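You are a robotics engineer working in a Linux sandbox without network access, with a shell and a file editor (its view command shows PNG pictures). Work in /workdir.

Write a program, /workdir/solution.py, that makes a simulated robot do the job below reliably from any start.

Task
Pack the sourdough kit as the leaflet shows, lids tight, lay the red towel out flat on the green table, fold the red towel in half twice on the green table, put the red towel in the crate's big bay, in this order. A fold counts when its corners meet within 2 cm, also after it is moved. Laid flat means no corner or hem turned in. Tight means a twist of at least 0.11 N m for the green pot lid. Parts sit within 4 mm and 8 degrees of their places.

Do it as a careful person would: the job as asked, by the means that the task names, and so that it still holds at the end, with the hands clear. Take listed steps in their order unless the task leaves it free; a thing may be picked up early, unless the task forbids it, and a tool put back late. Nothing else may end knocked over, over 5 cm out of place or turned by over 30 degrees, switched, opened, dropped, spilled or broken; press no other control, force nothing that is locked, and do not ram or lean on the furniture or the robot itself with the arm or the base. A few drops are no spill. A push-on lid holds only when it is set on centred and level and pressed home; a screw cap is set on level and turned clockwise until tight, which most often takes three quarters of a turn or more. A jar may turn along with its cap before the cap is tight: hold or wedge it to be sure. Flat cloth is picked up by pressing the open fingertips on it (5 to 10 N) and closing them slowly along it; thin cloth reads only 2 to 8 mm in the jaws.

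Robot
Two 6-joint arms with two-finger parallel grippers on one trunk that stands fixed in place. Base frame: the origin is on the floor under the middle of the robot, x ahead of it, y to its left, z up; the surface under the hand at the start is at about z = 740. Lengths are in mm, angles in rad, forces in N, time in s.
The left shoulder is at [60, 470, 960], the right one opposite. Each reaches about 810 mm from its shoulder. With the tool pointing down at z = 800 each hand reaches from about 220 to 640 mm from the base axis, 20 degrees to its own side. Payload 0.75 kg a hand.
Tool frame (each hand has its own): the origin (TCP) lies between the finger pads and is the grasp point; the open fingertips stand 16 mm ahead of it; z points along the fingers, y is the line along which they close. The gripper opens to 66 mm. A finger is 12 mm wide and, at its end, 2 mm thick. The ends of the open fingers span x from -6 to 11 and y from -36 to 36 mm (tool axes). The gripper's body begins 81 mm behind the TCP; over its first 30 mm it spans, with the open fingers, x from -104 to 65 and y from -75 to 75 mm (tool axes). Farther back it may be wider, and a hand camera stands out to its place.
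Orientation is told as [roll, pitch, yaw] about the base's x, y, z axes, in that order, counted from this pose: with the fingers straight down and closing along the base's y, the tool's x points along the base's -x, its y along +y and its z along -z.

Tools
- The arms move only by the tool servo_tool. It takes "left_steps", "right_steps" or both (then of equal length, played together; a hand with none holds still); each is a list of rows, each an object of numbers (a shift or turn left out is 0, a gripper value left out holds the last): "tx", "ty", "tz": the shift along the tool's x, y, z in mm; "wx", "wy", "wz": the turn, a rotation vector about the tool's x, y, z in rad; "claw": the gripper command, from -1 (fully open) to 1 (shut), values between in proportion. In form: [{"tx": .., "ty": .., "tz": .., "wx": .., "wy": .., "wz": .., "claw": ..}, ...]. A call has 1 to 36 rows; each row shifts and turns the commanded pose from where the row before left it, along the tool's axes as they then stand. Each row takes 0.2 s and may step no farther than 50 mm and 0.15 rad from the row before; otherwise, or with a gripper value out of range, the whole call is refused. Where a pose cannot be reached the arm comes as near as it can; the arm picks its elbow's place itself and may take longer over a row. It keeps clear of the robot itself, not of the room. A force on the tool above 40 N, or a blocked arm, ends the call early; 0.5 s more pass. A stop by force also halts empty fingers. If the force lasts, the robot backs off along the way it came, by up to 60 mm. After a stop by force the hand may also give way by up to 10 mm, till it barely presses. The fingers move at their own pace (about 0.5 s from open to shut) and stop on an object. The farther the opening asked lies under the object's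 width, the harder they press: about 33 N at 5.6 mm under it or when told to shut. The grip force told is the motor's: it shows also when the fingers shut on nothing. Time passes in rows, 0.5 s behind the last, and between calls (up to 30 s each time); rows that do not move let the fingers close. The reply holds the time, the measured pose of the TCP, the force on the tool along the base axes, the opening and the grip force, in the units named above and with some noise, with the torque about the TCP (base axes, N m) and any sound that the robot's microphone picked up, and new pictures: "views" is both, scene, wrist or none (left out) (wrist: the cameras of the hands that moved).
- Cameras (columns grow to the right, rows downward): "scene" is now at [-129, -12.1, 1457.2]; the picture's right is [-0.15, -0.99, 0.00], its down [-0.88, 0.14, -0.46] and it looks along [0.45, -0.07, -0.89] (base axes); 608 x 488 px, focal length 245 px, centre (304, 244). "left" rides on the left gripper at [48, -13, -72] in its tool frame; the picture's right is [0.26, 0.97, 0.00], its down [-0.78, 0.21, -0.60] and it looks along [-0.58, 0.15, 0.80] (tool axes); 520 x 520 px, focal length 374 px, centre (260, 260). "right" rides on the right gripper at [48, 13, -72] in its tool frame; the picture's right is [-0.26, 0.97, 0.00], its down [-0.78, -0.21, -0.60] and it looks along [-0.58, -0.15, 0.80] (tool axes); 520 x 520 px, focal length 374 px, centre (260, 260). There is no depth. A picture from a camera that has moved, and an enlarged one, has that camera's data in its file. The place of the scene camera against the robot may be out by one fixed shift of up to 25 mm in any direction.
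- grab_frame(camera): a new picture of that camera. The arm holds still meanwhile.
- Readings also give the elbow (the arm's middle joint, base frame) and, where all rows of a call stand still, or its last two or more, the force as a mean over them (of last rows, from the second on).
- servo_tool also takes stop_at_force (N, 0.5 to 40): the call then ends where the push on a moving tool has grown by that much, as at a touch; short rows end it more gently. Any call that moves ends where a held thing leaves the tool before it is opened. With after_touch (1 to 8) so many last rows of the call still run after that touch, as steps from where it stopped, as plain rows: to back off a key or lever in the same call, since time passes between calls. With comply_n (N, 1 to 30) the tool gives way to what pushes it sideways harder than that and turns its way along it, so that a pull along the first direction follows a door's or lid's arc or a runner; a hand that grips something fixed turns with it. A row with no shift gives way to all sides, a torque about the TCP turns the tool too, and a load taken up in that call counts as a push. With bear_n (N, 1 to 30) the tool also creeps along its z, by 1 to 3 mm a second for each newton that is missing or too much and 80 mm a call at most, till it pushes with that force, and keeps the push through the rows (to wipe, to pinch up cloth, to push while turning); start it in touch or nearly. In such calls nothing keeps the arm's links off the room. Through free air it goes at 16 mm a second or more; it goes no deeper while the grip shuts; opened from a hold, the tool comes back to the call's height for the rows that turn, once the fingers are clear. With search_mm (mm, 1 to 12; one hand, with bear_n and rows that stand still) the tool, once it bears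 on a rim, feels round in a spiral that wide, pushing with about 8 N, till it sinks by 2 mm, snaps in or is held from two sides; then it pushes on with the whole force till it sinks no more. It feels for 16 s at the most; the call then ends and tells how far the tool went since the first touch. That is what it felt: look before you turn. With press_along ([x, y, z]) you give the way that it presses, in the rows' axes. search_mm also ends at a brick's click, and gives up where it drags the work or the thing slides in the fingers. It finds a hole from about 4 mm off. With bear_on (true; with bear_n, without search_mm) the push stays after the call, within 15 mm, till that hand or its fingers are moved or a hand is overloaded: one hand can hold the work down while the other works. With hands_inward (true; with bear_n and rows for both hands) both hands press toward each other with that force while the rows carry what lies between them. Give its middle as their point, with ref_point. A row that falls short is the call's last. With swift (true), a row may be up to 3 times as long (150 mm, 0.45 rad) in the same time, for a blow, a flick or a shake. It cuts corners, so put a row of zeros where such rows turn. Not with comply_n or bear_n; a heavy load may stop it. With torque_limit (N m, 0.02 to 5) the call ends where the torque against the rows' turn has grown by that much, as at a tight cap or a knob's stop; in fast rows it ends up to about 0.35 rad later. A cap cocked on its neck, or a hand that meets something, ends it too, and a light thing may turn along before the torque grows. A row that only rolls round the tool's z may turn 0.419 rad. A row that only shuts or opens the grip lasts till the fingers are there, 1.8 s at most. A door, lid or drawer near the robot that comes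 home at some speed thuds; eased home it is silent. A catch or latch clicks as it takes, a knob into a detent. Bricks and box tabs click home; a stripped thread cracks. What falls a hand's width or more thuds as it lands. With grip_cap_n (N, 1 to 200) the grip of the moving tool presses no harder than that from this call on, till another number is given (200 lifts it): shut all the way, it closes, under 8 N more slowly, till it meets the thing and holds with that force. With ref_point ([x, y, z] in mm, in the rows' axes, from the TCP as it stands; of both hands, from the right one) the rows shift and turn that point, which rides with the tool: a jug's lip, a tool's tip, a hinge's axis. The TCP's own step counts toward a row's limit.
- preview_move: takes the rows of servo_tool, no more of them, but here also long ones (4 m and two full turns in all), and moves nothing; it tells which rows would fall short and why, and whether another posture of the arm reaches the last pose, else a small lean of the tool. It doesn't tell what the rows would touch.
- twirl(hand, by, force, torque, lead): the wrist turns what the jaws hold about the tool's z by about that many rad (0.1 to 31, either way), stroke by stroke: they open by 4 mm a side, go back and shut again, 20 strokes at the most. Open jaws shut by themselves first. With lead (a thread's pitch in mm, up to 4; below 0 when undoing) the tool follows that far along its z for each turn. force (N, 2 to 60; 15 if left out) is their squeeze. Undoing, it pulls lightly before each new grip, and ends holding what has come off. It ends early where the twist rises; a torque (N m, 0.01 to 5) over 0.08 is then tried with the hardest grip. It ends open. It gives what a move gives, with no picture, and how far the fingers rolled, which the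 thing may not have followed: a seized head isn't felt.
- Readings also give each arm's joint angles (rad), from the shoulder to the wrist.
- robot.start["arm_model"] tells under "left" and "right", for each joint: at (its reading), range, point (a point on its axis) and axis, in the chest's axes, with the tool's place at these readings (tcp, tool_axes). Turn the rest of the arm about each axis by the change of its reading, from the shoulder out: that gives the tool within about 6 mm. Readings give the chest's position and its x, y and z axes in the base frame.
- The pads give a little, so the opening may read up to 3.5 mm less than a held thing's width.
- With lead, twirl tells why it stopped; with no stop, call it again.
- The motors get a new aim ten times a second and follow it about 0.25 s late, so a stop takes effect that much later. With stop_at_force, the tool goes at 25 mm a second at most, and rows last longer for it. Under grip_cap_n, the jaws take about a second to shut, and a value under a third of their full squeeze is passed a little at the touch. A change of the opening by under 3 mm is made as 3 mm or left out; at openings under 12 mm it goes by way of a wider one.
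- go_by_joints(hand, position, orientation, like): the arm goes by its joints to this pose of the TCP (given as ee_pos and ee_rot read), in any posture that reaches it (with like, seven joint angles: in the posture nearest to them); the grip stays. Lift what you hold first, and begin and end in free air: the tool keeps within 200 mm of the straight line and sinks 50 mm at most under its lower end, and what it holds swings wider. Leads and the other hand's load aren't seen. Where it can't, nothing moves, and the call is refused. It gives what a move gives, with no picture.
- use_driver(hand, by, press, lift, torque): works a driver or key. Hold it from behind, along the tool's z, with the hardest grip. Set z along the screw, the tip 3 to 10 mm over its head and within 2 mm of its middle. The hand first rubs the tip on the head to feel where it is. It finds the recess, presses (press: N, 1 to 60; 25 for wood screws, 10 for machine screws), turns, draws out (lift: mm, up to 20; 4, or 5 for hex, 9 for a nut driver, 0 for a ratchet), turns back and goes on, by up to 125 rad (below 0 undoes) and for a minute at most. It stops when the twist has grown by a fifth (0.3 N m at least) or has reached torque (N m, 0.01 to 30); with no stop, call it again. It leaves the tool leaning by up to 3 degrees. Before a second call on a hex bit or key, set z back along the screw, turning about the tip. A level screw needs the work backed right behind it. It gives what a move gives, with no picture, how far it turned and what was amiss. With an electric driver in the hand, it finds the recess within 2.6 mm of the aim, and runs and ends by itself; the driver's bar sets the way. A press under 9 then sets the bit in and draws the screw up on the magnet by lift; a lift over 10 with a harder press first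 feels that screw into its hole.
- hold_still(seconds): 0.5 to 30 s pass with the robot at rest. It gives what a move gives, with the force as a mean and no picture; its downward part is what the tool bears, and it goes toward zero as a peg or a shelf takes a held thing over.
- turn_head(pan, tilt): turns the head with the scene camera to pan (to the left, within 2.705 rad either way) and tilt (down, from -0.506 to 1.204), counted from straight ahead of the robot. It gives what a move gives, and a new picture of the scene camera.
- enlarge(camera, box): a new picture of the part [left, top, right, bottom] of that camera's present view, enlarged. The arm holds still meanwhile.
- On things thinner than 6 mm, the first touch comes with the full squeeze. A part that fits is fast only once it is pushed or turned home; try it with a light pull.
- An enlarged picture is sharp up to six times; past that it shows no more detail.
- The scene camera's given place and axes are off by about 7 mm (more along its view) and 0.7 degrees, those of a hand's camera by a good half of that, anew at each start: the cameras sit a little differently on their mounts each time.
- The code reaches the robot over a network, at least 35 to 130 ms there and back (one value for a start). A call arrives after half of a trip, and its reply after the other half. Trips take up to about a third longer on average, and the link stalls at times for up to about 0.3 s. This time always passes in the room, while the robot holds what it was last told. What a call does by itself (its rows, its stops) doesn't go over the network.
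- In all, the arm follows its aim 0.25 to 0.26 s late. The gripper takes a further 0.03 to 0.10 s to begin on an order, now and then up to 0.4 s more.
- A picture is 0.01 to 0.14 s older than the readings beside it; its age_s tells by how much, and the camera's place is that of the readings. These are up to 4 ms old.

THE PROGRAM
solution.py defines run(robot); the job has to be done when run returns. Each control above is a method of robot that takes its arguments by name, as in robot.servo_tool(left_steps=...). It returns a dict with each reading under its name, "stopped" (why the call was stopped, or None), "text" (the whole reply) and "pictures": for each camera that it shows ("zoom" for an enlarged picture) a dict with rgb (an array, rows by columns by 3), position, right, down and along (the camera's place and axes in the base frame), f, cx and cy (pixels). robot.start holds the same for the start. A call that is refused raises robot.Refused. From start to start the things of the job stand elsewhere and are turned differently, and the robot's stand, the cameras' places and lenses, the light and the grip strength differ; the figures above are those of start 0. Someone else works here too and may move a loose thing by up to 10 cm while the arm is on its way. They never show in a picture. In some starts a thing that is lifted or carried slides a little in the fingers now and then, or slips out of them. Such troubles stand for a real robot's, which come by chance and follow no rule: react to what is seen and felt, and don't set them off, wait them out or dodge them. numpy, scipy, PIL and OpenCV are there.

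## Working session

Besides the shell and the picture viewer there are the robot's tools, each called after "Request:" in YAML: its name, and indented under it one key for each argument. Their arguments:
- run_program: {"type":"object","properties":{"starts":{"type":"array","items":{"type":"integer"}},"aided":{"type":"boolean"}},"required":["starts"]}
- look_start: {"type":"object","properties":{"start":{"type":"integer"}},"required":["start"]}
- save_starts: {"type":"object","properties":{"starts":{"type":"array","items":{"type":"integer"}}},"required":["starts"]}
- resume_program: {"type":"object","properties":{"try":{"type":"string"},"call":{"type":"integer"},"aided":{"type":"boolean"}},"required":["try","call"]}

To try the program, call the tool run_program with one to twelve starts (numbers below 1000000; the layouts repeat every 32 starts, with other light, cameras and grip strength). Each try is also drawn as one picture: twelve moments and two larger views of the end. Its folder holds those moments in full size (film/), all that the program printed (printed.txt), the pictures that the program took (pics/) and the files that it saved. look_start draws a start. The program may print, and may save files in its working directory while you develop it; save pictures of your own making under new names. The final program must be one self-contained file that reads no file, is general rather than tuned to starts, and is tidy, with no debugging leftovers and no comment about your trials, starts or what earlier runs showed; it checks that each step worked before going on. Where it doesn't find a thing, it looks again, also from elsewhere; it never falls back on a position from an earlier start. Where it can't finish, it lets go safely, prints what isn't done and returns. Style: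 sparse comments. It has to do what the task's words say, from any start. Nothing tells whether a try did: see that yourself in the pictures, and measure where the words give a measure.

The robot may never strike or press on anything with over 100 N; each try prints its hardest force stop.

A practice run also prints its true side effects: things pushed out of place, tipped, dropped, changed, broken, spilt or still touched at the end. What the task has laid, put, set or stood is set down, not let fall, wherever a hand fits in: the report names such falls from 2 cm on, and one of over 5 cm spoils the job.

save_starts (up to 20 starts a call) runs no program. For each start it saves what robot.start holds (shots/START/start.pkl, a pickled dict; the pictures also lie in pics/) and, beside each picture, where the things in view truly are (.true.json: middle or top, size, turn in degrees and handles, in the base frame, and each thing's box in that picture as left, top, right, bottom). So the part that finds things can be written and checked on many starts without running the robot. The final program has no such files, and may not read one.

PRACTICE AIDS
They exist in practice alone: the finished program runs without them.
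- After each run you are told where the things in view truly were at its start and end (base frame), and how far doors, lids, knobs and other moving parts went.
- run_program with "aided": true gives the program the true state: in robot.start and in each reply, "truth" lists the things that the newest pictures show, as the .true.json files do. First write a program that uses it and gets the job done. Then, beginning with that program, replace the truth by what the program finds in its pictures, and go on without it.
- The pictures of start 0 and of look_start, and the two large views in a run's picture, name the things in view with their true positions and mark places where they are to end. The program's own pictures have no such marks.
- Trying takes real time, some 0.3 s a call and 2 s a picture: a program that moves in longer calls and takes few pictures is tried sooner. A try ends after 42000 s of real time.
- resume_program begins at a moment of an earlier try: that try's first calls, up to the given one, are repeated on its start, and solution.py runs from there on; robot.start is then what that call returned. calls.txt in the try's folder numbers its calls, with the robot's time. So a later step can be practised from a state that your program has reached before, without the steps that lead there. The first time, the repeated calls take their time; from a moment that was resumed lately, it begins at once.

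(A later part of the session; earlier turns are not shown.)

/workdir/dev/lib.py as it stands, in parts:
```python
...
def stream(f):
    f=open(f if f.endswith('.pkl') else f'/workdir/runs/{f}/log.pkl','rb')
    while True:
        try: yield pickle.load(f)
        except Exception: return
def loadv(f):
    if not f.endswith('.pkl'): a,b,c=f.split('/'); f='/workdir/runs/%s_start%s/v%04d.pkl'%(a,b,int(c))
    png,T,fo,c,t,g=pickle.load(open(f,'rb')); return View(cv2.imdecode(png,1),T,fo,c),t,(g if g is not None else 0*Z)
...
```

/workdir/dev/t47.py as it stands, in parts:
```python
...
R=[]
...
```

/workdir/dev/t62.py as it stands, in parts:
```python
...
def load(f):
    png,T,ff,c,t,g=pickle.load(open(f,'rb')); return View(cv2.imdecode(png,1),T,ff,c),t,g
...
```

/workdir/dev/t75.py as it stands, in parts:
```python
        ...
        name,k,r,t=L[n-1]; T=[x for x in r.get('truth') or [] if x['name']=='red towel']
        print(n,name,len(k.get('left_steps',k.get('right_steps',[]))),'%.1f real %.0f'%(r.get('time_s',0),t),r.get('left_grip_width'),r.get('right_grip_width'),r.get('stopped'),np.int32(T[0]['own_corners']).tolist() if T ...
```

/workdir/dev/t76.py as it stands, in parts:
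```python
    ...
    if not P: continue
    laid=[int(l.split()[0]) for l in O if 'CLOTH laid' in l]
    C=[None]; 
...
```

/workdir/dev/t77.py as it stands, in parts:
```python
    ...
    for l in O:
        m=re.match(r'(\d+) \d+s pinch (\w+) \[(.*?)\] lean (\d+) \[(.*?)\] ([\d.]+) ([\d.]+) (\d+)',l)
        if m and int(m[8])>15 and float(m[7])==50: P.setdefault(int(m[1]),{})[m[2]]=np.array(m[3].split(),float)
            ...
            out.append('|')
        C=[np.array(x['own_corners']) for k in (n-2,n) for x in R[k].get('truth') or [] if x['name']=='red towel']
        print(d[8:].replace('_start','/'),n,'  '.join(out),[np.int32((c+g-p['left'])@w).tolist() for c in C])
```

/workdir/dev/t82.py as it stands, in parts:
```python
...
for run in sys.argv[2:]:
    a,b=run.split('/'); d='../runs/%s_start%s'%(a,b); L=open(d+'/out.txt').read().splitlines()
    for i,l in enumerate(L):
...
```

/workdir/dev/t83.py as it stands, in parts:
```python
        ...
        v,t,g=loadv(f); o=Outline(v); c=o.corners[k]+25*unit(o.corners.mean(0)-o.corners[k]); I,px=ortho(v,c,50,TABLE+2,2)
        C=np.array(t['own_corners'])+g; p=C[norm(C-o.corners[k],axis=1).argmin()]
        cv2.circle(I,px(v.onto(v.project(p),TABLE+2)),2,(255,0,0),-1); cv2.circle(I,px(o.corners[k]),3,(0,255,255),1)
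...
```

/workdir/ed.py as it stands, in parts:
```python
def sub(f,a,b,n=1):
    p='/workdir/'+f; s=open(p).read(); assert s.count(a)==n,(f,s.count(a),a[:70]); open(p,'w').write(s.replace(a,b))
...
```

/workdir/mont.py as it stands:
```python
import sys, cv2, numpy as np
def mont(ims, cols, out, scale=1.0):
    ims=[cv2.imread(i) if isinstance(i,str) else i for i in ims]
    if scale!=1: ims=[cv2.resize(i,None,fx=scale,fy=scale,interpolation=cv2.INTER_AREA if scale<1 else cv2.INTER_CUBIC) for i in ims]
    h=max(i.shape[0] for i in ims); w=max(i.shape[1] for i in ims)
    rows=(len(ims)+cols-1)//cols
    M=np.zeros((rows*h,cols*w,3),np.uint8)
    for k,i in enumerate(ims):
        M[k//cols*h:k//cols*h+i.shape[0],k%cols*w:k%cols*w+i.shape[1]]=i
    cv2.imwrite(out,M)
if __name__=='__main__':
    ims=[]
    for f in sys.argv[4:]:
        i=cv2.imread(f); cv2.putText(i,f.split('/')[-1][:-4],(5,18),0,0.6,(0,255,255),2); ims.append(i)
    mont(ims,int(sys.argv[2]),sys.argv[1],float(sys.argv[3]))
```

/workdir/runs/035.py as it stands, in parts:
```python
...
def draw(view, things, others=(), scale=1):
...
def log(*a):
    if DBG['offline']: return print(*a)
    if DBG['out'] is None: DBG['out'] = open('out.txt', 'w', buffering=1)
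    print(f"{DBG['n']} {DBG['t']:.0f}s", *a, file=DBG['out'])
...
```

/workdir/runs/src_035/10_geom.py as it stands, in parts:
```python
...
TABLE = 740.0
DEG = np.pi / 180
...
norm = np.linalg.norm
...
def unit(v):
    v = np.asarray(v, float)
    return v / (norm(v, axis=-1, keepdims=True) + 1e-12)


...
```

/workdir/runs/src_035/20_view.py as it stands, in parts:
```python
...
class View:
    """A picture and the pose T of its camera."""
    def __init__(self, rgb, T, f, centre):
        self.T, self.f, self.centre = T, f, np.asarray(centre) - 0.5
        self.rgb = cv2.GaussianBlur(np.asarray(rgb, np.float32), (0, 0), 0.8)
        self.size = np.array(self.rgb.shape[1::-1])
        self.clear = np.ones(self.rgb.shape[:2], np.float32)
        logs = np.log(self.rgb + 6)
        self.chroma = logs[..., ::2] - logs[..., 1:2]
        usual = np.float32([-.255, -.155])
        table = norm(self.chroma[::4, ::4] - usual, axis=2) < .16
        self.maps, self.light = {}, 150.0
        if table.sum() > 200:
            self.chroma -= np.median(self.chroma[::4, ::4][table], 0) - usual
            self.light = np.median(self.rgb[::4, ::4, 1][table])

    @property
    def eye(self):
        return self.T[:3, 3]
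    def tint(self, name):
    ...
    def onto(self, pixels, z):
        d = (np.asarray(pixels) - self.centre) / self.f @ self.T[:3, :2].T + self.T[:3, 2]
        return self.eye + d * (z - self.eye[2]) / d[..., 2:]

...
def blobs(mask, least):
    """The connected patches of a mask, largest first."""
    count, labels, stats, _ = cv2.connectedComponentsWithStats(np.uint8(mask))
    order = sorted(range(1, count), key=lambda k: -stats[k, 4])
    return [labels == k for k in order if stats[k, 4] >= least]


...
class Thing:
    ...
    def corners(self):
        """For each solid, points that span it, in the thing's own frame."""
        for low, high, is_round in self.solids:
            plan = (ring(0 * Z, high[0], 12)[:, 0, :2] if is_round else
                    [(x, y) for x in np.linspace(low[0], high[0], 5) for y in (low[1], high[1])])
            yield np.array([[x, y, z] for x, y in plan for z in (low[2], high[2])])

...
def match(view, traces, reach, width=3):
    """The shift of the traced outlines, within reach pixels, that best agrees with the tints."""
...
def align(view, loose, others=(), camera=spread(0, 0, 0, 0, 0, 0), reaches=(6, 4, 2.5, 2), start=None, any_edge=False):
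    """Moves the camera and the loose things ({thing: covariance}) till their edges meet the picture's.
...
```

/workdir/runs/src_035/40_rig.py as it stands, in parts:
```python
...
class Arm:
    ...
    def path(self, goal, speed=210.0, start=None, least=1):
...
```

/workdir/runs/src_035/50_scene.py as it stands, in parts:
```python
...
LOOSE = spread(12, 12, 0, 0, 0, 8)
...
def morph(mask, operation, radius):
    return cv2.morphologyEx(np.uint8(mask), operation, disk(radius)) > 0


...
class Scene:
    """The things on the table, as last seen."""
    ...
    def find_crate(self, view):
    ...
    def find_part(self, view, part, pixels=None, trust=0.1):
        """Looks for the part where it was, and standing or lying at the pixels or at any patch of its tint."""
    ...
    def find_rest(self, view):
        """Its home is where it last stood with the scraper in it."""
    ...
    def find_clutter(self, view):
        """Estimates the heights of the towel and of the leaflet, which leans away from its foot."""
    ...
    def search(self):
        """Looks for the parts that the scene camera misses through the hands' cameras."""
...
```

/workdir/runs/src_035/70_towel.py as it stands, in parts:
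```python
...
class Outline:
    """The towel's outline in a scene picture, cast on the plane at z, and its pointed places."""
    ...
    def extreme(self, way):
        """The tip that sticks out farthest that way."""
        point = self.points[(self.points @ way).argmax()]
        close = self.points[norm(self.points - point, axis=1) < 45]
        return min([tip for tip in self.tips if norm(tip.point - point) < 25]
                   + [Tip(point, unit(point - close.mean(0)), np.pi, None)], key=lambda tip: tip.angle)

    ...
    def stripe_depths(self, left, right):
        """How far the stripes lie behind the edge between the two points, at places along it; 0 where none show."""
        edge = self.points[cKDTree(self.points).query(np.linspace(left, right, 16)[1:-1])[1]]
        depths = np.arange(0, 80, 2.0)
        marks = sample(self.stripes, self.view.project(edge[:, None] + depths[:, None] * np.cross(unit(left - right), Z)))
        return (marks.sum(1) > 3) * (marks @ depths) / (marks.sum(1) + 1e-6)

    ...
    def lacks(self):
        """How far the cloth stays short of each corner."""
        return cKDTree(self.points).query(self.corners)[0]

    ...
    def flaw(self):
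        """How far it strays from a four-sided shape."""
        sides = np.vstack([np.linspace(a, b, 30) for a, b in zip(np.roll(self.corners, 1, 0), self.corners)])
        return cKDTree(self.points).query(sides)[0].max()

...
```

View /workdir/v/a.png

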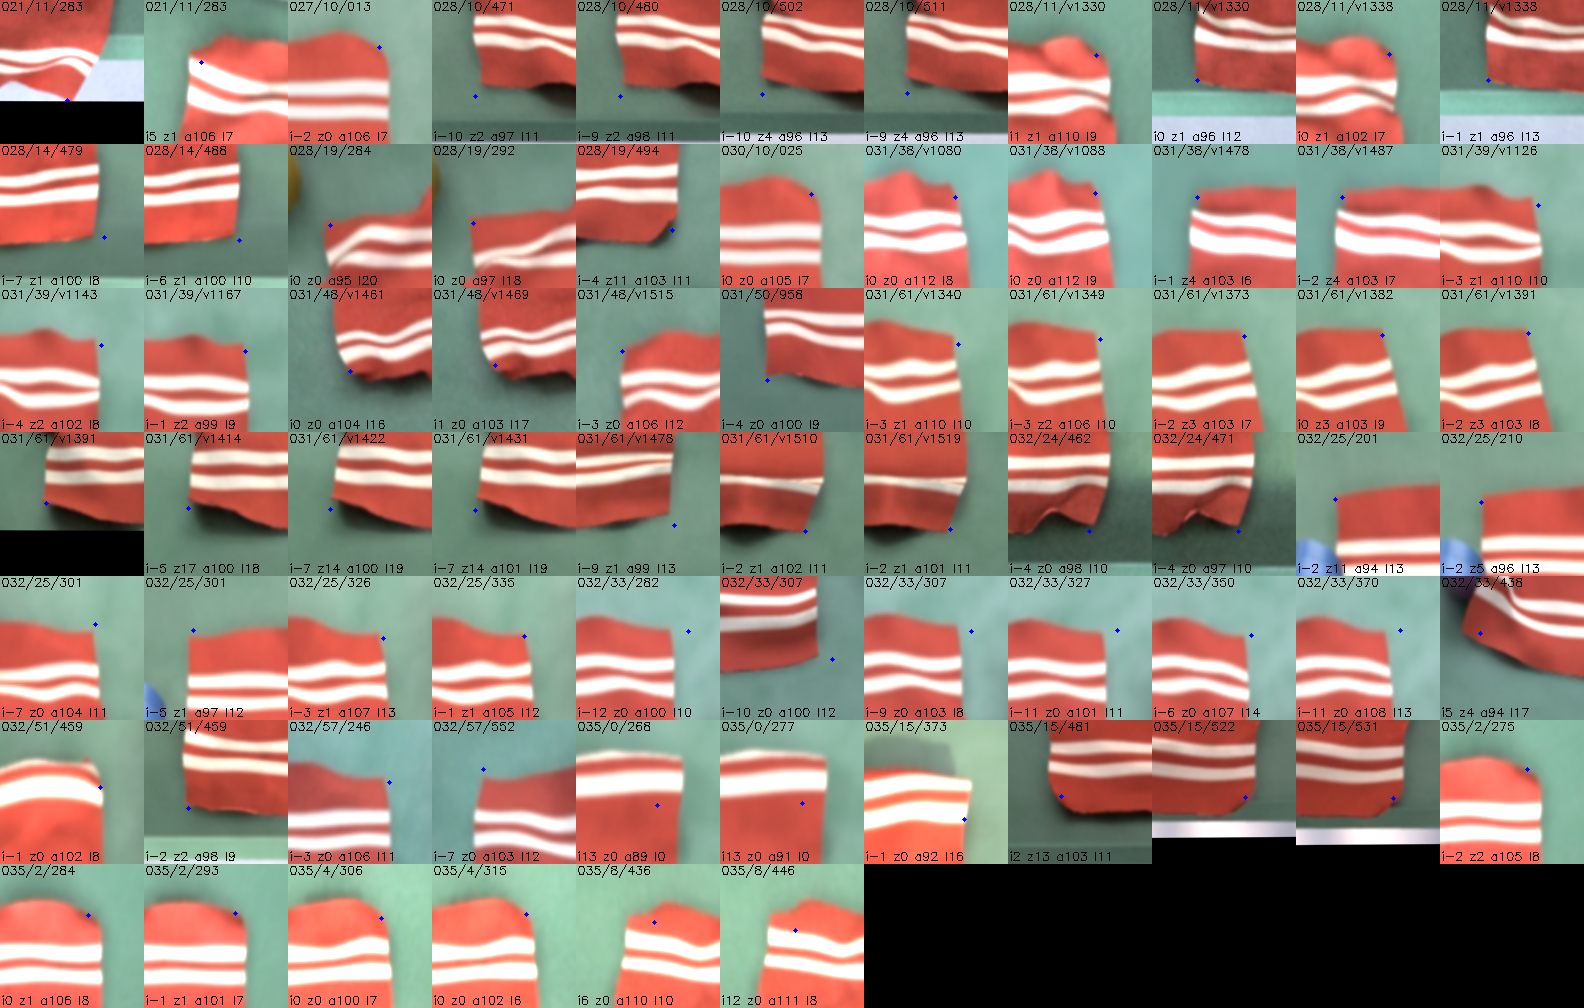

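```bash
cd /workdir/dev; cat > t86.py <<'E'
from lib import *
idx=pickle.load(open('idx.pkl','rb')); D={f:(C,op,top) for f,C,op,top in idx}; R=[]
for d in sorted(glob.glob('../runs/0[23]*_start*')):
    if not os.path.exists(d+'/out.txt'): continue
    for l in open(d+'/out.txt'):
        if ' fold1 [' not in l: continue
        f=d+'/v%04d.pkl'%int(l.split()[0])
        if f not in D: continue
        v,t,g=loadv(f); o=Outline(v,TABLE+4); C=D[f][0]+g
        if D[f][1]>.62 or max(norm(C-o.corners[k],axis=1).min() for k in(1,2))>45: continue
        ds=[];w=unit(o.corners[2]-o.corners[1]); u=np.cross(w,Z)
        for k in (1,2):
            P=C[np.argsort(norm(C-o.corners[k],axis=1))[:2]]; P=P[np.argsort(P[:,2])]; ds.append(((P[1]-P[0])@u,(P[1]-P[0])@w))
        dep=o.stripe_depths(*o.corners[[1,2]]); skew=((o.corners[1]-o.corners[0])+(o.corners[2]-o.corners[3]))@unit(o.corners[3]-o.corners[0])/2
        ang=[o.extreme(unit(c-o.corners.mean(0))).angle/DEG for c in o.corners]
        R.append((norm(ds,axis=1).max(),f[8:].replace('_start','/').replace('.pkl',''),np.int32(ds).tolist(),np.int32(o.sides+.5).tolist(),'fl',int(o.flaw()),'dep',np.int32([dep[:2].mean(),np.median(dep),dep[-2:].mean()]).tolist(),'sk',int(skew),'ear',np.int32(ang+o.lacks())[1:3].tolist()))
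for r in sorted(R): print(int(r[0]),*[str(x).replace(',','') for x in r[1:]])
E
OMP_NUM_THREADS=1 python3 t86.py
```

```text
4 031/55/v0910 [[1 1] [4 0]] [398 175 389 172] fl 3 dep [34 34 30] sk 1 ear [91 89]
4 035/4/v0358 [[3 0] [2 -3]] [397 175 391 173] fl 5 dep [37 35 34] sk 0 ear [104 93]
4 031/50/v0997 [[4 1] [4 -2]] [399 176 387 180] fl 5 dep [35 35 34] sk 2 ear [87 83]
5 035/2/v0327 [[-3 -3] [4 -1]] [399 173 393 173] fl 6 dep [38 35 35] sk 2 ear [92 103]
6 028/5/v0973 [[3 1] [5 -1]] [397 172 396 172] fl 4 dep [34 34 35] sk 1 ear [84 87]
6 027/10/v0032 [[3 5] [4 -4]] [398 174 392 171] fl 6 dep [38 34 33] sk -1 ear [107 96]
6 031/48/v1045 [[0 0] [6 0]] [394 168 394 176] fl 6 dep [36 34 34] sk -1 ear [97 94]
6 030/10/v0056 [[0 5] [-2 5]] [398 174 388 173] fl 6 dep [38 34 34] sk -1 ear [107 99]
7 031/53/v0889 [[4 5] [0 4]] [396 172 396 169] fl 8 dep [34 34 35] sk 0 ear [88 90]
8 032/42/v0338 [[-8 0] [2 -4]] [393 170 392 174] fl 6 dep [33 33 33] sk -1 ear [102 94]
9 028/19/v0343 [[7 -5] [7 -2]] [392 168 391 183] fl 21 dep [33 31 24] sk -3 ear [102 115]
9 035/0/v0362 [[-8 -4] [4 0]] [397 166 390 177] fl 10 dep [29 34 35] sk 0 ear [94 106]
12 031/34/v1080 [[12 0] [-10 -1]] [395 173 392 172] fl 4 dep [32 31 30] sk 0 ear [96 93]
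14 035/7/v0417 [[2 14] [-8 8]] [395 181 396 172] fl 13 dep [33 38 39] sk 2 ear [104 107]
14 032/10/v0230 [[0 5] [-8 12]] [396 176 395 173] fl 8 dep [34 34 41] sk 3 ear [92 106]
16 031/44/v0813 [[4 0] [16 -1]] [393 172 397 173] fl 6 dep [34 34 33] sk 0 ear [101 99]
16 028/11/v1359 [[-3 -16] [-3 10]] [397 173 404 178] fl 10 dep [36 36 33] sk 2 ear [100 107]
17 032/25/v0378 [[-15 -7] [-10 -12]] [393 178 382 164] fl 17 dep [30 33 20] sk -4 ear [102 139]
23 031/61/v1559 [[11 19] [9 -17]] [397 163 410 176] fl 17 dep [30 32 39] sk -3 ear [133 122]
29 035/8/v0480 [[-25 13] [0 -14]] [396 146 405 178] fl 9 dep [29 28 27] sk -9 ear [105 107]
29 028/10/v0533 [[-7 19] [24 -15]] [395 171 405 172] fl 25 dep [39 43 53] sk 2 ear [92 195]
30 028/19/v0523 [[28 -10] [-4 0]] [395 167 393 178] fl 12 dep [31 36 36] sk 0 ear [99 91]
38 032/19/v0393 [[-27 -12] [-34 -18]] [385 181 400 171] fl 15 dep [53 53 60] sk 4 ear [195 102]
51 031/48/v1546 [[-19 10] [-49 14]] [394 175 407 194] fl 21 dep [32 32 31] sk 0 ear [101 128]
```

```bash
cd /workdir/dev; cat > t87.py <<'E'
from lib import *
idx=pickle.load(open('idx.pkl','rb')); last=None; R=[]
fs=[]
for f,C,op,top in idx:
    g=max(norm(a-b) for a in C for b in C)
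    if g<80 and op>.17 and top<830 and (last is None or np.abs(C-last).max()>3): fs.append(f); last=C
for f in fs+['../runs/035_start%d/v0%d.pkl'%x for x in((3,294),(6,326),(9,310))]:
    v,t,g=loadv(f); o=Outline(v,TABLE+8); C=np.array(t['own_corners'])+g
    S=v.onto(np.argwhere(blobs(morph(o.stripes,cv2.MORPH_CLOSE,7),100)[0])[:,::-1],TABLE+8); u=np.linalg.eigh(np.cov(S.T))[1][:,-1]; w=np.cross(Z,u)
    box=sorted(cv2.minAreaRect(np.float32(o.points[:,:2]))[1])
    R.append((max(norm(a-b) for a in C for b in C),f[8:].replace('_start','/').replace('.pkl',''),'lat %d len %d'%(np.ptp(C@w),np.ptp(C@u)),'box',np.int32(box),'ext %d %d'%(np.ptp(o.points@w),np.ptp(o.points@u)),'str %d %d'%(np.ptp(S@u),np.ptp(S@w)),np.int32(o.sides),'fl %d ar %.3f'%(o.flaw(),o.area),'bay' if C[:,2].min()>744 else ''))
for r in sorted(R,key=first): print(int(r[0]),*r[1:])
E
OMP_NUM_THREADS=1 python3 t87.py
```

```text
7 035/4/v0420 lat 3 len 6 box [191 201] ext 192 201 str 198 32 [198 181 201 184] fl 8 ar 0.263 bay
12 035/0/v0424 lat 11 len 3 box [199 204] ext 205 212 str 202 30 [203 189 202 194] fl 11 ar 0.280 bay
13 035/2/v0396 lat 5 len 6 box [200 208] ext 215 207 str 198 34 [202 187 187 187] fl 10 ar 0.263 bay
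16 035/4/v0385 lat 8 len 13 box [179 204] ext 179 204 str 192 23 [176 195 179 193] fl 6 ar 0.250 
17 035/0/v0389 lat 12 len 17 box [181 218] ext 185 214 str 201 25 [179 203 180 197] fl 12 ar 0.258 
21 031/34/v1108 lat 20 len 20 box [189 217] ext 195 216 str 195 29 [168 205 193 191] fl 19 ar 0.254 
22 031/34/v1117 lat 20 len 20 box [190 218] ext 195 217 str 194 30 [169 207 192 190] fl 18 ar 0.255 
22 031/48/v1147 lat 15 len 16 box [194 206] ext 194 208 str 195 24 [178 197 187 203] fl 10 ar 0.263 bay
22 031/48/v1259 lat 15 len 16 box [195 204] ext 194 209 str 196 24 [181 192 187 204] fl 12 ar 0.263 bay
24 035/2/v0361 lat 13 len 18 box [182 205] ext 180 209 str 194 25 [179 200 177 191] fl 5 ar 0.252 
28 031/50/v1134 lat 12 len 25 box [196 212] ext 196 212 str 194 27 [169 210 197 194] fl 6 ar 0.266 bay
30 035/7/v0499 lat 23 len 7 box [178 207] ext 207 181 str 154 26 [180 173 152 197] fl 10 ar 0.220 bay
31 035/7/v0450 lat 21 len 23 box [190 209] ext 189 209 str 207 53 [197 173 213 195] fl 25 ar 0.265 
31 031/48/v1077 lat 9 len 30 box [191 197] ext 190 206 str 191 34 [174 190 186 193] fl 13 ar 0.250 
32 031/50/v1125 lat 12 len 29 box [196 211] ext 197 211 str 196 27 [168 208 197 197] fl 5 ar 0.267 bay
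32 031/50/v1355 lat 13 len 30 box [193 212] ext 193 214 str 195 28 [175 212 194 195] fl 6 ar 0.269 bay
33 031/48/v1069 lat 10 len 31 box [191 196] ext 189 205 str 190 33 [172 191 187 192] fl 12 ar 0.249 
33 031/50/v1152 lat 16 len 28 box [192 211] ext 192 211 str 195 27 [169 210 195 195] fl 7 ar 0.265 bay
34 027/10/v0053 lat 3 len 34 box [190 208] ext 183 219 str 202 29 [178 192 179 204] fl 8 ar 0.256 
36 031/55/v0934 lat 13 len 35 box [184 215] ext 183 217 str 201 31 [176 201 175 204] fl 8 ar 0.257 
36 031/55/v0942 lat 14 len 35 box [184 216] ext 183 218 str 200 31 [176 201 175 203] fl 8 ar 0.256 
37 028/10/v0555 lat 29 len 24 box [184 209] ext 187 210 str 201 29 [174 196 173 201] fl 12 ar 0.248 
37 031/34/v1217 lat 11 len 36 box [186 219] ext 184 222 str 199 26 [187 195 176 205] fl 18 ar 0.257 bay
40 028/19/v0544 lat 37 len 15 box [188 204] ext 189 205 str 201 29 [172 185 192 204] fl 12 ar 0.255 
41 030/10/v0133 lat 10 len 39 box [182 212] ext 183 212 str 194 43 [174 206 184 191] fl 24 ar 0.254 
41 031/34/v1314 lat 12 len 39 box [194 219] ext 189 226 str 197 27 [192 195 179 204] fl 23 ar 0.262 bay
42 021/10/v0210 lat 37 len 16 box [201 215] ext 216 206 str 185 30 [187 170 197 214] fl 16 ar 0.264 
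42 031/50/v1023 lat 18 len 38 box [182 213] ext 186 210 str 199 29 [174 194 184 200] fl 11 ar 0.251 
42 031/50/v1032 lat 19 len 37 box [183 213] ext 186 210 str 197 28 [175 195 185 195] fl 11 ar 0.251 
43 030/10/v0124 lat 13 len 39 box [182 213] ext 183 213 str 193 43 [173 207 184 192] fl 24 ar 0.253 
43 031/34/v1190 lat 16 len 42 box [186 220] ext 186 220 str 199 27 [186 196 178 206] fl 19 ar 0.261 bay
45 031/44/v0861 lat 25 len 44 box [186 219] ext 191 215 str 200 42 [178 199 188 203] fl 15 ar 0.262 
45 030/10/v0237 lat 18 len 45 box [182 214] ext 190 214 str 194 46 [171 210 184 189] fl 9 ar 0.256 bay
46 031/44/v0836 lat 25 len 45 box [187 217] ext 191 215 str 202 41 [177 200 188 202] fl 15 ar 0.262 
46 031/44/v0844 lat 25 len 45 box [188 217] ext 191 216 str 200 41 [177 197 189 205] fl 15 ar 0.263 
49 030/10/v0228 lat 18 len 49 box [183 213] ext 189 213 str 197 45 [171 209 184 193] fl 7 ar 0.258 bay
51 028/19/v0597 lat 49 len 17 box [200 205] ext 202 208 str 195 45 [171 195 201 198] fl 13 ar 0.260 bay
51 028/10/v0609 lat 31 len 35 box [199 216] ext 207 216 str 200 40 [172 207 205 202] fl 14 ar 0.274 bay
52 021/3/v0213 lat 44 len 32 box [185 204] ext 197 220 str 205 46 [197 172 203 185] fl 20 ar 0.254 
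57 021/5/v0345 lat 51 len 36 box [195 199] ext 194 202 str 169 40 [171 174 211 183] fl 46 ar 0.227 bay
66 021/10/v0225 lat 63 len 20 box [192 219] ext 191 222 str 178 27 [203 232 164 170] fl 23 ar 0.254 bay
69 027/10/v0121 lat 42 len 54 box [184 209] ext 209 193 str 171 31 [187 194 208 153] fl 28 ar 0.237 bay
263 035/6/v0326 lat 115 len 236 box [206 208] ext 211 220 str 201 25 [179 193 208 199] fl 21 ar 0.273 
268 035/3/v0294 lat 165 len 235 box [186 203] ext 186 210 str 201 30 [198 186 201 177] fl 14 ar 0.259 
268 035/9/v0310 lat 174 len 223 box [187 213] ext 190 211 str 210 40 [196 178 217 185] fl 24 ar 0.265 
```

```bash
cd /workdir; for d in runs/031_start*; do echo -n "${d#runs/031_}: "; grep -E "PACKED" $d/out.txt | tr '\n' ' '; grep "SEAT" $d/out.txt | python3 -c "
import sys,re,numpy as np
D={}
for l in sys.stdin:
    m=re.search(r'SEAT (.*?) \[(.*?)\] tilt ([\d.]+)',l); D[m[1]]=(np.array(m[2].split(),float),float(m[3]))
print(' '.join('%s%s %.1f/%.0f/%.0f'%(k[0],k.split()[-1][0],np.hypot(*v[:2]),v[2],t) for k,(v,t) in D.items()))"; done; sed -n 1,175p src/50_scene.py
```

```text
start34: 793 933s PACKED 10 real 2462 ss 1.4/0/0 bb 1.2/1/0 gp 1.0/0/0 yp 0.9/0/0 pp 0.2/0/0 bp 0.6/0/0 gl 1.0/1/0 yl 0.9/1/0 pl 0.2/1/0 bl 0.6/1/0
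start35: 684 830s PACKED 10 real 2186 ss 0.7/0/0 bb 1.2/1/0 gp 0.6/0/0 yp 0.5/0/0 pp 0.8/0/0 bp 1.5/0/0 gl 1.4/1/0 yl 0.6/1/0 pl 0.8/1/0 bl 1.4/1/0
start38: 708 873s PACKED 10 real 2290 ss 0.6/0/0 bb 1.3/1/0 gp 1.3/0/0 yp 0.4/0/0 pp 1.1/0/0 bp 1.4/0/0 gl 0.9/1/0 yl 0.6/1/0 pl 0.9/1/0 bl 1.1/1/0
start39: 647 772s PACKED 10 real 2024 ss 1.3/0/0 bb 1.1/1/0 gp 0.6/0/0 yp 1.3/0/0 pp 0.4/0/0 bp 1.5/0/0 gl 0.3/1/0 yl 1.4/1/0 pl 1.5/1/0 bl 1.6/1/0
start41: 722 904s PACKED 10 real 2381 ss 0.9/0/0 bb 0.9/1/0 gp 1.0/0/0 yp 1.0/0/0 pp 0.7/0/0 bp 0.5/0/0 gl 1.2/1/0 yl 0.4/1/0 pl 0.7/1/0 bl 0.6/1/0
start44: 564 673s PACKED 10 real 1766 ss 1.8/0/0 bb 1.1/1/0 gp 1.9/0/0 yp 0.9/0/0 pp 1.5/0/0 bp 0.6/0/0 gl 1.7/1/0 yl 1.1/1/0 pl 1.0/1/0 bl 1.2/1/0
start48: 779 1037s PACKED 10 real 2704 ss 1.8/0/4 bb 1.6/1/0 gp 1.2/0/0 yp 0.5/0/0 pp 1.0/0/0 bp 1.7/0/0 gl 1.2/1/0 yl 0.5/1/0 pl 1.0/1/0 bl 1.7/1/0
start49: 
start50: 768 956s PACKED 10 real 2466 ss 0.9/0/0 bb 1.6/1/0 gp 0.9/0/0 yp 1.4/0/0 pp 1.4/0/0 bp 1.1/0/0 gl 0.9/1/0 yl 1.4/1/0 pl 1.4/1/0 bl 1.1/1/0
start53: 683 832s PACKED 10 real 2258 ss 0.9/0/1 bb 1.3/1/0 gp 0.6/0/0 yp 0.4/0/0 pp 1.5/0/0 bp 1.8/0/0 gl 1.3/1/0 yl 1.7/1/0 pl 1.5/1/0 bl 1.1/1/0
start55: 685 821s PACKED 10 real 2119 ss 0.0/0/0 bb 1.0/1/0 gp 1.0/0/0 yp 0.0/0/0 pp 0.0/0/0 bp 1.0/0/0 gl 1.0/1/0 yl 0.0/1/0 pl 0.0/1/0 bl 1.0/1/0
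start61: 807 1017s PACKED 10 real 2613 ss 0.8/0/0 bb 1.3/1/0 gp 0.2/0/0 yp 1.1/0/0 pp 0.9/0/0 bp 0.4/0/0 gl 1.2/1/0 yl 1.1/1/0 pl 1.5/1/0 bl 0.9/1/0
# ---------------------------------------------------------------- what is on the table

POTS = (('green', 52, 62), ('yellow', 47, 56), ('purple', 42, 50), ('blue', 37, 44))
CELL = 4.0
GRID = np.stack(np.meshgrid(np.arange(140, 1080, CELL), np.arange(-920, 800, CELL), TABLE, indexing='ij'), -1)[:, :, 0]
STILL = spread(.4, .4, 0, 0, 0, .1)
LOOSE = spread(12, 12, 0, 0, 0, 8)
HALF_TURN = pose(R=spin(np.pi * Z))


def disk(radius):
    return cv2.getStructuringElement(cv2.MORPH_ELLIPSE, (2 * radius + 1,) * 2)


def morph(mask, operation, radius):
    return cv2.morphologyEx(np.uint8(mask), operation, disk(radius)) > 0


def cells(points):
    return np.clip(np.rint((points[..., :2] - GRID[0, 0, :2]) / CELL), 0, np.array(GRID.shape[:2]) - 1).astype(np.int32)


def footprint(points):
    hull = cv2.convexHull(cells(points)[:, ::-1].copy())
    return cv2.fillConvexPoly(np.zeros(GRID.shape[:2], np.float32), hull, 1.0)


class Scene:
    """The things on the table, as last seen."""

    def __init__(self, rig):
        self.rig = rig
        self.table, self.crate = Table(), Crate()
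        self.pots, self.lids = [], []
        for (tint, width, height), (x, y, _) in zip(POTS, Crate.HOLES):
            r = width / 2
            self.pots.append(Thing(tint + ' pot', tint, [drum(r + .1, .4, height - 14), drum(r - 2.6, 20, height - 1.3)],
                                   [((0, 0, height), r - 4.6)], pose([x, y, Crate.FLOOR])))
            self.lids.append(Thing(tint + ' lid', tint, [drum(r + .85, 0, 14.5)],
                                   seat=pose([x, y, Crate.FLOOR + height - 11])))
        self.brush = Thing('brush', 'wood', [drum(18.3, .4, 22), drum(19, 22, 31.5), drum(12.5, 42, 53.5)],
                           seat=pose([*Crate.HOLES[4][:2], Crate.FLOOR]))
        self.scraper = Thing('scraper', 'white', [block((-40, -2, 0), (40, 2, 60))],
                             seat=pose(Crate.SLOT + Crate.FLOOR * Z))
        self.rest = Thing('scraper rest', 'wood', [block((-40, -20, 0), (40, 20, 6)), block((-36, -7, 6), (36, 7, 18))])
        self.rest.width, self.rest.turns = 14, 1
        self.parts = [self.scraper, self.brush] + self.pots + self.lids
        self.packed = []
        self.towel = self.leaflet = self.home = None

    @property
    def known(self):
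        return [thing for thing in [self.crate, self.rest] + self.parts if thing.T is not None]

    def on_table(self, points, margin=0.0):
        return (np.abs(carry(inverse(self.table.T), points)[..., :2]) < self.table.solids[0][1][:2] - margin).all(-1)

    def overview(self):
        low, high, _ = self.table.solids[0]
        corners = [[x, y, z] for x, z in ((low[0] - 15, 0), (high[0], 45)) for y in (low[1] - 20, high[1] + 20)]
        return self.rig.overview(carry(self.table.T, corners), 1080)

    def find_table(self, pan, nod):
        """Finds the table and the crate, and from their edges the scene camera's true pose."""
        self.rig.face(pan, nod)
        head = self.rig.head
        patches = blobs(morph(sample(head.tint('table'), head.project(GRID)) > 0.5, cv2.MORPH_OPEN, 3), 10000)
        if not patches:
            raise Trouble('the green table is not in view')
        low, high = np.percentile(GRID[patches[0]], (0.5, 99.5), axis=0)
        self.table.T = standing([high[0] - 345, (low[1] + high[1]) / 2])
        view = self.overview()
        doubt, free = spread(1, 1, 20, 1.5, 1.5, 1.5), spread(80, 80, 0, 0, 0, 0)
        align(view, {self.table: free}, (), doubt, (40, 30, 20, 10, 6, 3), head.T)
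        self.find_crate(view)
        align(view, {self.table: free, self.crate: LOOSE}, [self.crate], doubt, (4, 2, 2), head.T)
        head.T = view.T
        return view

    def best_place(self, view, thing, guesses, reach=24):
        """Tries the guessed poses and leaves the thing at the best; returns how well it fits there."""
        options = []
        others = self.known
        for thing.T in guesses:
            score, shift = match(view, [(thing.tint, trace(view, thing, others))], reach)
            middle = thing.middle
            options.append((score, shifted(thing.T, view.onto(view.project(middle) + shift, middle[2]) - middle)))
        fits = []
        for score, thing.T in sorted(options, key=lambda option: -option[0])[:4]:
            found = align(view, {thing: LOOSE}, others)[0][thing]
            if thing is self.crate:
                fits.append(((score + found) / 2, thing.T))
            else:
                found = align(view, {thing: LOOSE}, others, reaches=(2, 2), any_edge=True)[0][thing]
                fits.append(((score + 3 * found) / 4 * overlap(view, thing, others), thing.T))
        score, thing.T = max(fits, key=first, default=(0, None))
        return score

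    def find_crate(self, view):
        warm = (np.abs(view.chroma - np.float32([.28, -.42])) < (.21, .32)).all(2).astype(np.float32)
        plan = (sample(warm, view.project(GRID + 18 * Z)) > 0.5) & self.on_table(GRID)
        guesses = []
        for patch in blobs(morph(ndimage.binary_fill_holes(plan), cv2.MORPH_OPEN, 4), 2000)[:1]:
            centre, (a, b), angle = cv2.minAreaRect(np.float32(GRID[patch][:, :2]))
            guesses = [standing(centre, (angle + 90 * (a > b) + half + more) * DEG)
                       for half in (0, 180) for more in (-4, -2, 0, 2, 4)]
        if self.crate.T is not None:
            guesses.append(self.crate.T)
        if self.best_place(view, self.crate, guesses) < 0.35:
            raise Trouble('the crate is not in view')
        self.follow_crate()

    def follow_crate(self):
        for part in self.packed:
            part.T = self.crate.T @ part.seat

    def ground(self, point):
        """The height of what lies under the point."""
        x, y, _ = carry(inverse(self.crate.T), point)
        if abs(x) < 126 and abs(y) < 195:
            return TABLE + (Crate.DECK if y < -65 else Crate.FLOOR)
        return TABLE + 3 * (self.towel[tuple(cells(point))] > 30)

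    def postures(self, view, part, pixel, fallen):
        """The poses in which the part may stand or lie where that pixel shows it."""
        rise = part.width / 2 if fallen else part.height / 2 + 6 * (part is self.scraper and not part.was_held)
        z = TABLE + Crate.DECK
        for _ in range(2):
            z = min(z, self.ground(view.onto(pixel, z + rise)))
        middle = view.onto(pixel, z + rise)
        if not self.on_table(middle) or any(norm(other.middle - middle) < 30 for other in self.known
                                            if other.tint == part.tint and other is not self.crate):
            return []
        yaws = range(-180, 0, 15) if not part.is_round else range(0, 360, 20) if fallen else [0]
        return [part.posed(middle, yaw * DEG, fallen) for yaw in yaws]

    def find_part(self, view, part, pixels=None, trust=0.1):
        """Looks for the part where it was, and standing or lying at the pixels or at any patch of its tint."""
        options = [({'wood': 0.48, 'white': 0.33}.get(part.tint, 0.24), None)]
        if pixels is None:
            marked = morph(view.tint(part.tint) > 0.5, cv2.MORPH_OPEN, 1)
            sizes, centres = cv2.connectedComponentsWithStats(np.uint8(marked))[2:]
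            pixels = centres[(sizes[:, 4] > 120) & (sizes[:, 4] < 15000)]
        if part.T is not None:
            options.append((self.best_place(view, part, [part.T], 30) + trust, part.T))
        for fallen in (False, True)[:1 + (part.height > 20)]:
            part.T = None
            guesses = [T for pixel in pixels for T in self.postures(view, part, pixel, fallen)]
            if part.was_held and part in self.parts and not fallen:
                guesses.append(self.crate.T @ part.seat)
            options.append((self.best_place(view, part, guesses) - fallen * (0.04 if part.was_held else 0.15), part.T))
        log('  find', part.name, [round(float(o[0]), 2) for o in options[1:]])  #DBG
        part.T = max(options, key=first)[1]

    def find_rest(self, view):
        """Its home is where it last stood with the scraper in it."""
        blade, before = self.scraper.T, self.rest.T
        if blade is not None and not self.scraper.was_held and tilt(blade) < 0.5:
            self.rest.T = self.home = shifted(blade, -6 * Z)
        elif before is not None:
            self.find_part(view, self.rest)
            found = before if self.rest.T is None else self.rest.T
            self.rest.T = found if found[:3, 0] @ before[:3, 0] > 0 else found @ HALF_TURN

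    def find_clutter(self, view):
        """Estimates the heights of the towel and of the leaflet, which leans away from its foot."""
        inside = self.on_table(GRID, 12)
        self.towel = np.zeros(GRID.shape[:2], np.float32)
        red = (sample(view.tint('red'), view.project(GRID + 12 * Z)) > 0.5) & inside
        for patch in blobs(morph(red, cv2.MORPH_CLOSE, 4), 300):
            self.towel[patch] = np.minimum(15 + 1.5 * CELL * ndimage.distance_transform_edt(patch), 60)[patch]
        self.leaflet = np.zeros_like(self.towel)
        white = (sample(view.tint('white'), view.project(GRID)) > 0.5) & inside
        for patch in blobs(morph(morph(white, cv2.MORPH_CLOSE, 1), cv2.MORPH_OPEN, 2), 1200):
            behind = np.cumsum(footprint(GRID[patch]), axis=0) * CELL
```

```bash
cd /workdir; sed -n 175,260p src/50_scene.py; cat dev/t67.py dev/t68.py; python3 - <<'E'
import pickle,cv2,numpy as np
x=pickle.load(open('dev/v49.pkl','rb')); print(type(x),[getattr(a,'shape',a) for a in x] if isinstance(x,tuple) else '')
I=np.uint8(x[0])[...,::-1]; cv2.imwrite('v/a.png',cv2.resize(I,None,fx=.6,fy=.6,interpolation=cv2.INTER_AREA))
E
```

```text
            behind = np.cumsum(footprint(GRID[patch]), axis=0) * CELL
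            self.leaflet = np.maximum(self.leaflet, np.minimum(2.8 * behind, 280), dtype=np.float32)

    def check_seat(self, view, part):
        """Takes a part off the packed ones if it clearly lies somewhere else."""
        self.find_part(view, part, trust=0.35)
        if part.T is not None and norm(part.middle - carry(self.crate.T @ part.seat, part.height / 2 * Z)) > 35:
            log('UNPACKED', part.name)  #DBG
            self.packed.remove(part)
        self.follow_crate()

    def look_around(self):
        """A picture of the table that shows the crate, with the head turned anew if need be."""
        if self.table.T is not None:
            with contextlib.suppress(Trouble):
                view = self.overview()
                self.find_crate(view)
                return view
        for pan, nod in ((0.0, 0.85), (-0.25, 0.95), (0.25, 0.75)):
            with contextlib.suppress(Trouble):
                return self.find_table(pan, nod)
        raise Trouble('the green table with the crate is nowhere to be seen')

    def survey(self, handled=None):
        """Looks at the whole table with the arms out of the way."""
        self.rig.park()
        view = self.look_around()
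        self.find_clutter(view)
        if handled in self.packed:
            self.check_seat(view, handled)
        wanted = [part for part in self.pots + self.lids + [self.brush, self.scraper] if part not in self.packed]
        for part in wanted:
            self.find_part(view, part)
        align(view, {part: LOOSE for part in wanted if part.T is not None}, self.known)
        self.find_rest(view)
        show('survey', view, self.known + [self.table], self.known)  #DBG

    def search(self):
        """Looks for the parts that the scene camera misses through the hands' cameras."""
        for (x, y), arm in itertools.product(((300, 330), (270, 60), (480, 220), (480, 520)), self.rig.arms):
            missing = [part for part in self.parts if part.T is None]
            if not missing:
                return
            spot = np.array([x, arm.sign * y, 1030])
            self.rig.park([other for other in self.rig.arms if other is not arm])
            arm.go(reaching(arm, spot, downward(arm.radial(spot))), rest=2)
            view = arm.picture()
            Fingers(arm.width).mask(view)
            view.T = arm.tool @ arm.mount
            for part in missing:
                self.find_part(view, part)
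            show('search', view, self.known, self.known)  #DBG

    def sight(self, arm, target=None, view=None):
        """Looks through the hand's camera: places what it holds and the target, and learns the arm's errors.

        Returns the share of each thing's outline that was seen."""
        view = view or arm.picture()
        view.T = arm.mount
        Fingers(arm.width).mask(view)
        held = self.check_hold(arm, view) if arm.load and arm.load.is_round else 0
        expected, slopes = arm.camera_model()
        doubt = slopes @ arm.doubt @ slopes.T + spread(.3, .3, .3, .08, .08, .08)
        others = self.known
        marks = [thing for thing in others if all(a.load is not thing for a in self.rig.arms)]
        view.T, reaches = expected, (6, 4, 2.5, 2)
        if np.trace(doubt[3:, 3:]) > (0.8 * DEG) ** 2 or np.trace(doubt[:3, :3]) > 4 ** 2:
            aim(view, marks, others, 88, range(-9, 10, 3))
            aim(view, marks, others, 16, range(-2, 3))
            reaches = (20, 14, 10, 8) + reaches
        elif target is self.crate or target is self.rest:
            self.best_place(view, target, [target.T], 30)
        elif target is not None:
            self.find_part(view, target, [view.project(target.middle)])
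            if target.T is None:
                show('lost', view)  #DBG
                raise Trouble(f'the {target.name} is no longer where it was')
        loose = {thing: LOOSE if thing is target else spread(1.5, 1.5, 1, 1, 1, .1) if thing in self.packed else STILL
                 for thing in marks}
        found, left = align(view, {**loose, self.table: spread(.4, .4, .3, 0, 0, .03)}, others, doubt, reaches, expected)
        change = gap(expected, view.T)
        if max(found.values()) > 0.6 and change @ np.linalg.solve(doubt, change) < 40:
            gain = arm.doubt @ slopes.T @ np.linalg.inv(doubt)
            arm.errors += gain @ change
            arm.doubt -= gain @ (doubt - left) @ gain.T
            arm.doubt[6:9, 6:9] += 0.02 * np.eye(3)
from lib import *
d='../runs/031_start49'; L=list(stream('031_start49')); print(len(L),[l[0][:4] for l in L][:20])
class R:
    class Refused(Exception): pass
    start=pickle.load(open(d+'/start.pkl','rb')); n=0
    def __getattr__(s,name):
        def f(**k):
            r=dict(L[s.n][2]); s.n+=1; r['pictures']={os.path.basename(p)[4:-4]:pic(p) for p in glob.glob(d+'/pics/%03d_*.png'%(s.n+1))}; return r
        return f
rig=Rig(R()); s=Scene(rig); old=s.find_crate; V=[]
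def fc(view):
    V.append(view); return old(view)
s.find_crate=fc
try: s.find_table(0,.85)
except Trouble as e: print(e)
view=V[0]; pickle.dump((np.uint8(view.rgb+.5),view.T,view.f,view.centre+.5,s.table.T),open('v49.pkl','wb'))
warm = (np.abs(view.chroma - np.float32([.28, -.42])) < (.21, .32)).all(2).astype(np.float32)
plan = (sample(warm, view.project(GRID + 18 * Z)) > 0.5) & s.on_table(GRID)
print([b.sum() for b in blobs(morph(ndimage.binary_fill_holes(plan), cv2.MORPH_OPEN, 4), 200)])
I=np.uint8(view.rgb[...,::-1]); cv2.imwrite('../v/a.png',cv2.resize(np.vstack([I,np.uint8(I*warm[...,None])]),None,fx=.55,fy=.55))
from lib import *
R=[]
for d in glob.glob('../shots/*')+glob.glob('../runs/031_start*'):
    r=[]
    for c in('scene','left','right'):
        f=glob.glob(d+'/pics/000_%s.png'%c)
        I=cv2.imread(f[0])[...,::-1].astype(np.float32); l=np.log(I+6); ch=l[...,::2]-l[...,1:2]; m=norm(ch-np.float32([-.255,-.155]),axis=2)<.16
        r+=[int(np.median(I[...,1][m])) if m.any() else 0]
    R.append((*r,d.split('/')[-1].replace('031_start','')))
print(sorted(R,reverse=True))
<class 'tuple'> [(976, 1824, 3), (4, 4), 1079.5, (2,), (4, 4)]
```

View /workdir/v/a.png

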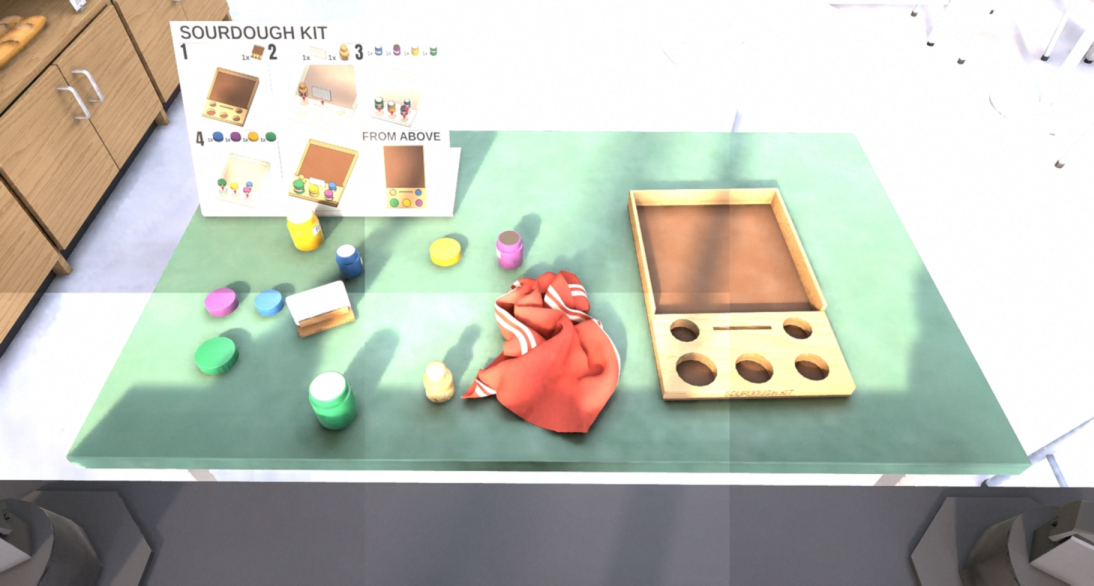

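```bash
cd /workdir; cat ed.py; python3 - <<'E'
from ed import *
sub('src/20_view.py',"""            self.light = np.median(self.rgb[::4, ::4, 1][table])
""","""            self.light = np.median(self.rgb[::4, ::4, 1][table])
        clipped = np.clip((self.rgb[..., 0] - 232) / 12, 0, 1)  # in glare, warm things lose their redness
        self.chroma[..., 0] += clipped * np.clip(np.minimum(-0.5 * self.chroma[..., 1], 0.2) - self.chroma[..., 0], 0, 0.2)
""")
E
cd dev; cat > t88.py <<'E'
from lib import *
rgb,T,f,c,TT=pickle.load(open('v49.pkl','rb')); view=View(rgb,T,f,c); s=Scene(None); s.table.T=TT
s.find_crate(view); print(s.crate.foot, align(view,{s.crate:LOOSE},[s.crate])[0])
s.find_clutter(view)
for part in s.pots+s.lids+[s.brush,s.scraper]: s.find_part(view,part)
s.find_rest(view)
I=draw(view,s.known,s.known); M=np.uint8(255*np.dstack([view.tint('white'),view.tint('wood'),view.tint('red')]))
cv2.imwrite('../v/a.png',cv2.resize(np.vstack([I[280:760,280:1480],M[280:760,280:1480]]),None,fx=.8,fy=.8))
E
OMP_NUM_THREADS=1 python3 t88.py
```

```text
def sub(f,a,b,n=1):
    p='/workdir/'+f; s=open(p).read(); assert s.count(a)==n,(f,s.count(a),a[:70]); open(p,'w').write(s.replace(a,b))
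def between(f,a,b,new):
    p='/workdir/'+f; s=open(p).read(); assert s.count(a)==1,(f,s.count(a),a); i=s.index(a); j=s.index(b,i+1) if b else len(s); open(p,'w').write(s[:i]+new+s[j:])
[ 554.86 -287.48  740.  ] {<lib.Crate object at 0x7f8770c08ec0>: np.float64(0.8047493403693932)}
  find green pot [0.68, 0.22]
  find yellow pot [0.58, 0.44]
  find purple pot [0.62, 0.45]
  find blue pot [0.68, 0.53]
  find green lid [0.82]
  find yellow lid [0.81]
  find purple lid [0.81]
  find blue lid [0.73]
  find brush [0.8, 0.36]
  find scraper [0.65, 0.23]
```

View /workdir/v/a.png

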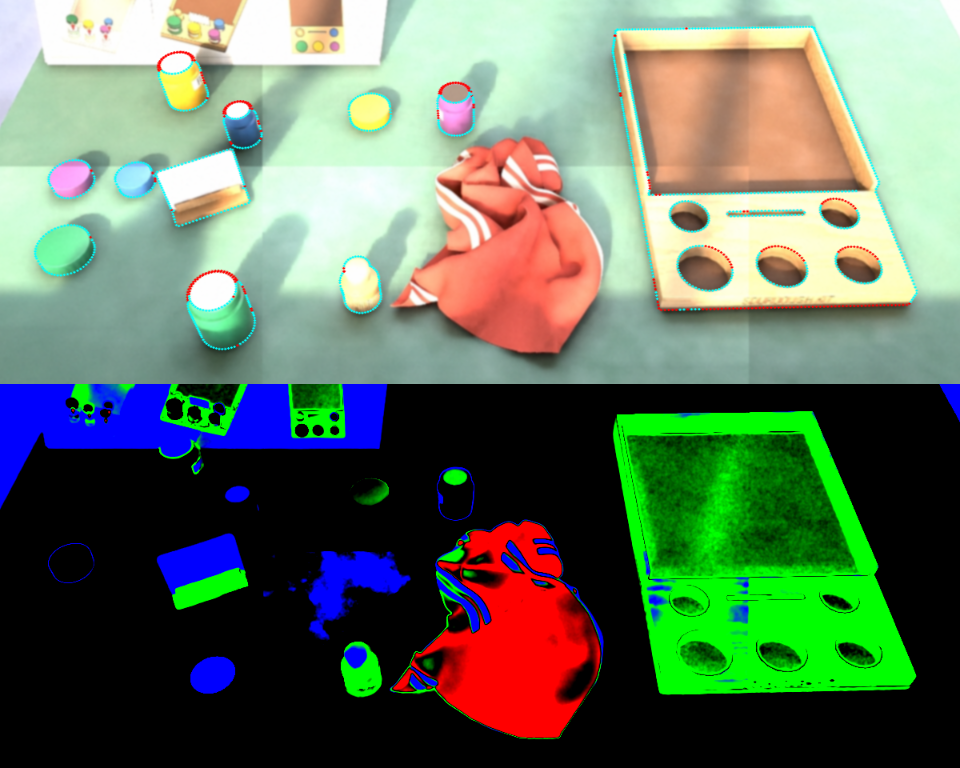

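```bash
cd /workdir/dev; cat > t89.py <<'E'
from lib import *
import re
for d in sorted(glob.glob('../runs/03[1-9]_start*')+glob.glob('../runs/04*_start*')):
    if not os.path.exists(d+'/out.txt') or (len(sys.argv)>1 and sys.argv[1] not in d): continue
    O=open(d+'/out.txt').read().splitlines(); P={}
    for l in O:
        m=re.match(r'(\d+) \d+s pinch (\w+) \[(.*?)\] lean (\d+) \[(.*?)\] ([\d.]+) ([\d.]+) (\d+)',l)
        if m and int(m[8])>=14: P.setdefault(int(m[1]),{})[m[2]]=(int(m[4]),np.array(m[5].split(),float),int(m[8]))
    if not P: continue
    L=[None]+[r for _,_,r,_ in stream(d+'/log.pkl')]; laid=[int(l.split()[0]) for l in O if 'CLOTH laid' in l]
    for n,p in P.items():
        m=next((x for x in laid if n<x<n+16),None)
        if m is None or any(n<k<m for k in P): continue
        T=[x for x in L[m].get('truth') or [] if x['name']=='red towel']; C=np.array(T[0]['own_corners']) if T else np.zeros((4,3))
        print(d[8:].replace('_start','/'),n,[p[k][2] for k in p],'L',[L[k]['left_grip_width'] for k in(n,n+1,n+2,m)],'R',[L[k]['right_grip_width'] for k in(n,n+1,n+2,m)],'z',[float(p[k][1][2]) for k in p],'gaps',[int(norm(C[a]-C[b])) for a,b in((0,1),(3,2),(0,3),(1,2))])
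E
OMP_NUM_THREADS=1 python3 t89.py | tr -d ,
```

```text
Traceback (most recent call last):
  File "/workdir/dev/t89.py", line 15, in <module>
    print(d[8:].replace('_start','/'),n,[p[k][2] for k in p],'L',[L[k]['left_grip_width'] for k in(n,n+1,n+2,m)],'R',[L[k]['right_grip_width'] for k in(n,n+1,n+2,m)],'z',[float(p[k][1][2]) for k in p],'gaps',[int(norm(C[a]-C[b])) for a,b in((0,1),(3,2),(0,3),(1,2))])
                                                                  ~~~~^^^^^^^^^^^^^^^^^^^
KeyError: 'left_grip_width'
```

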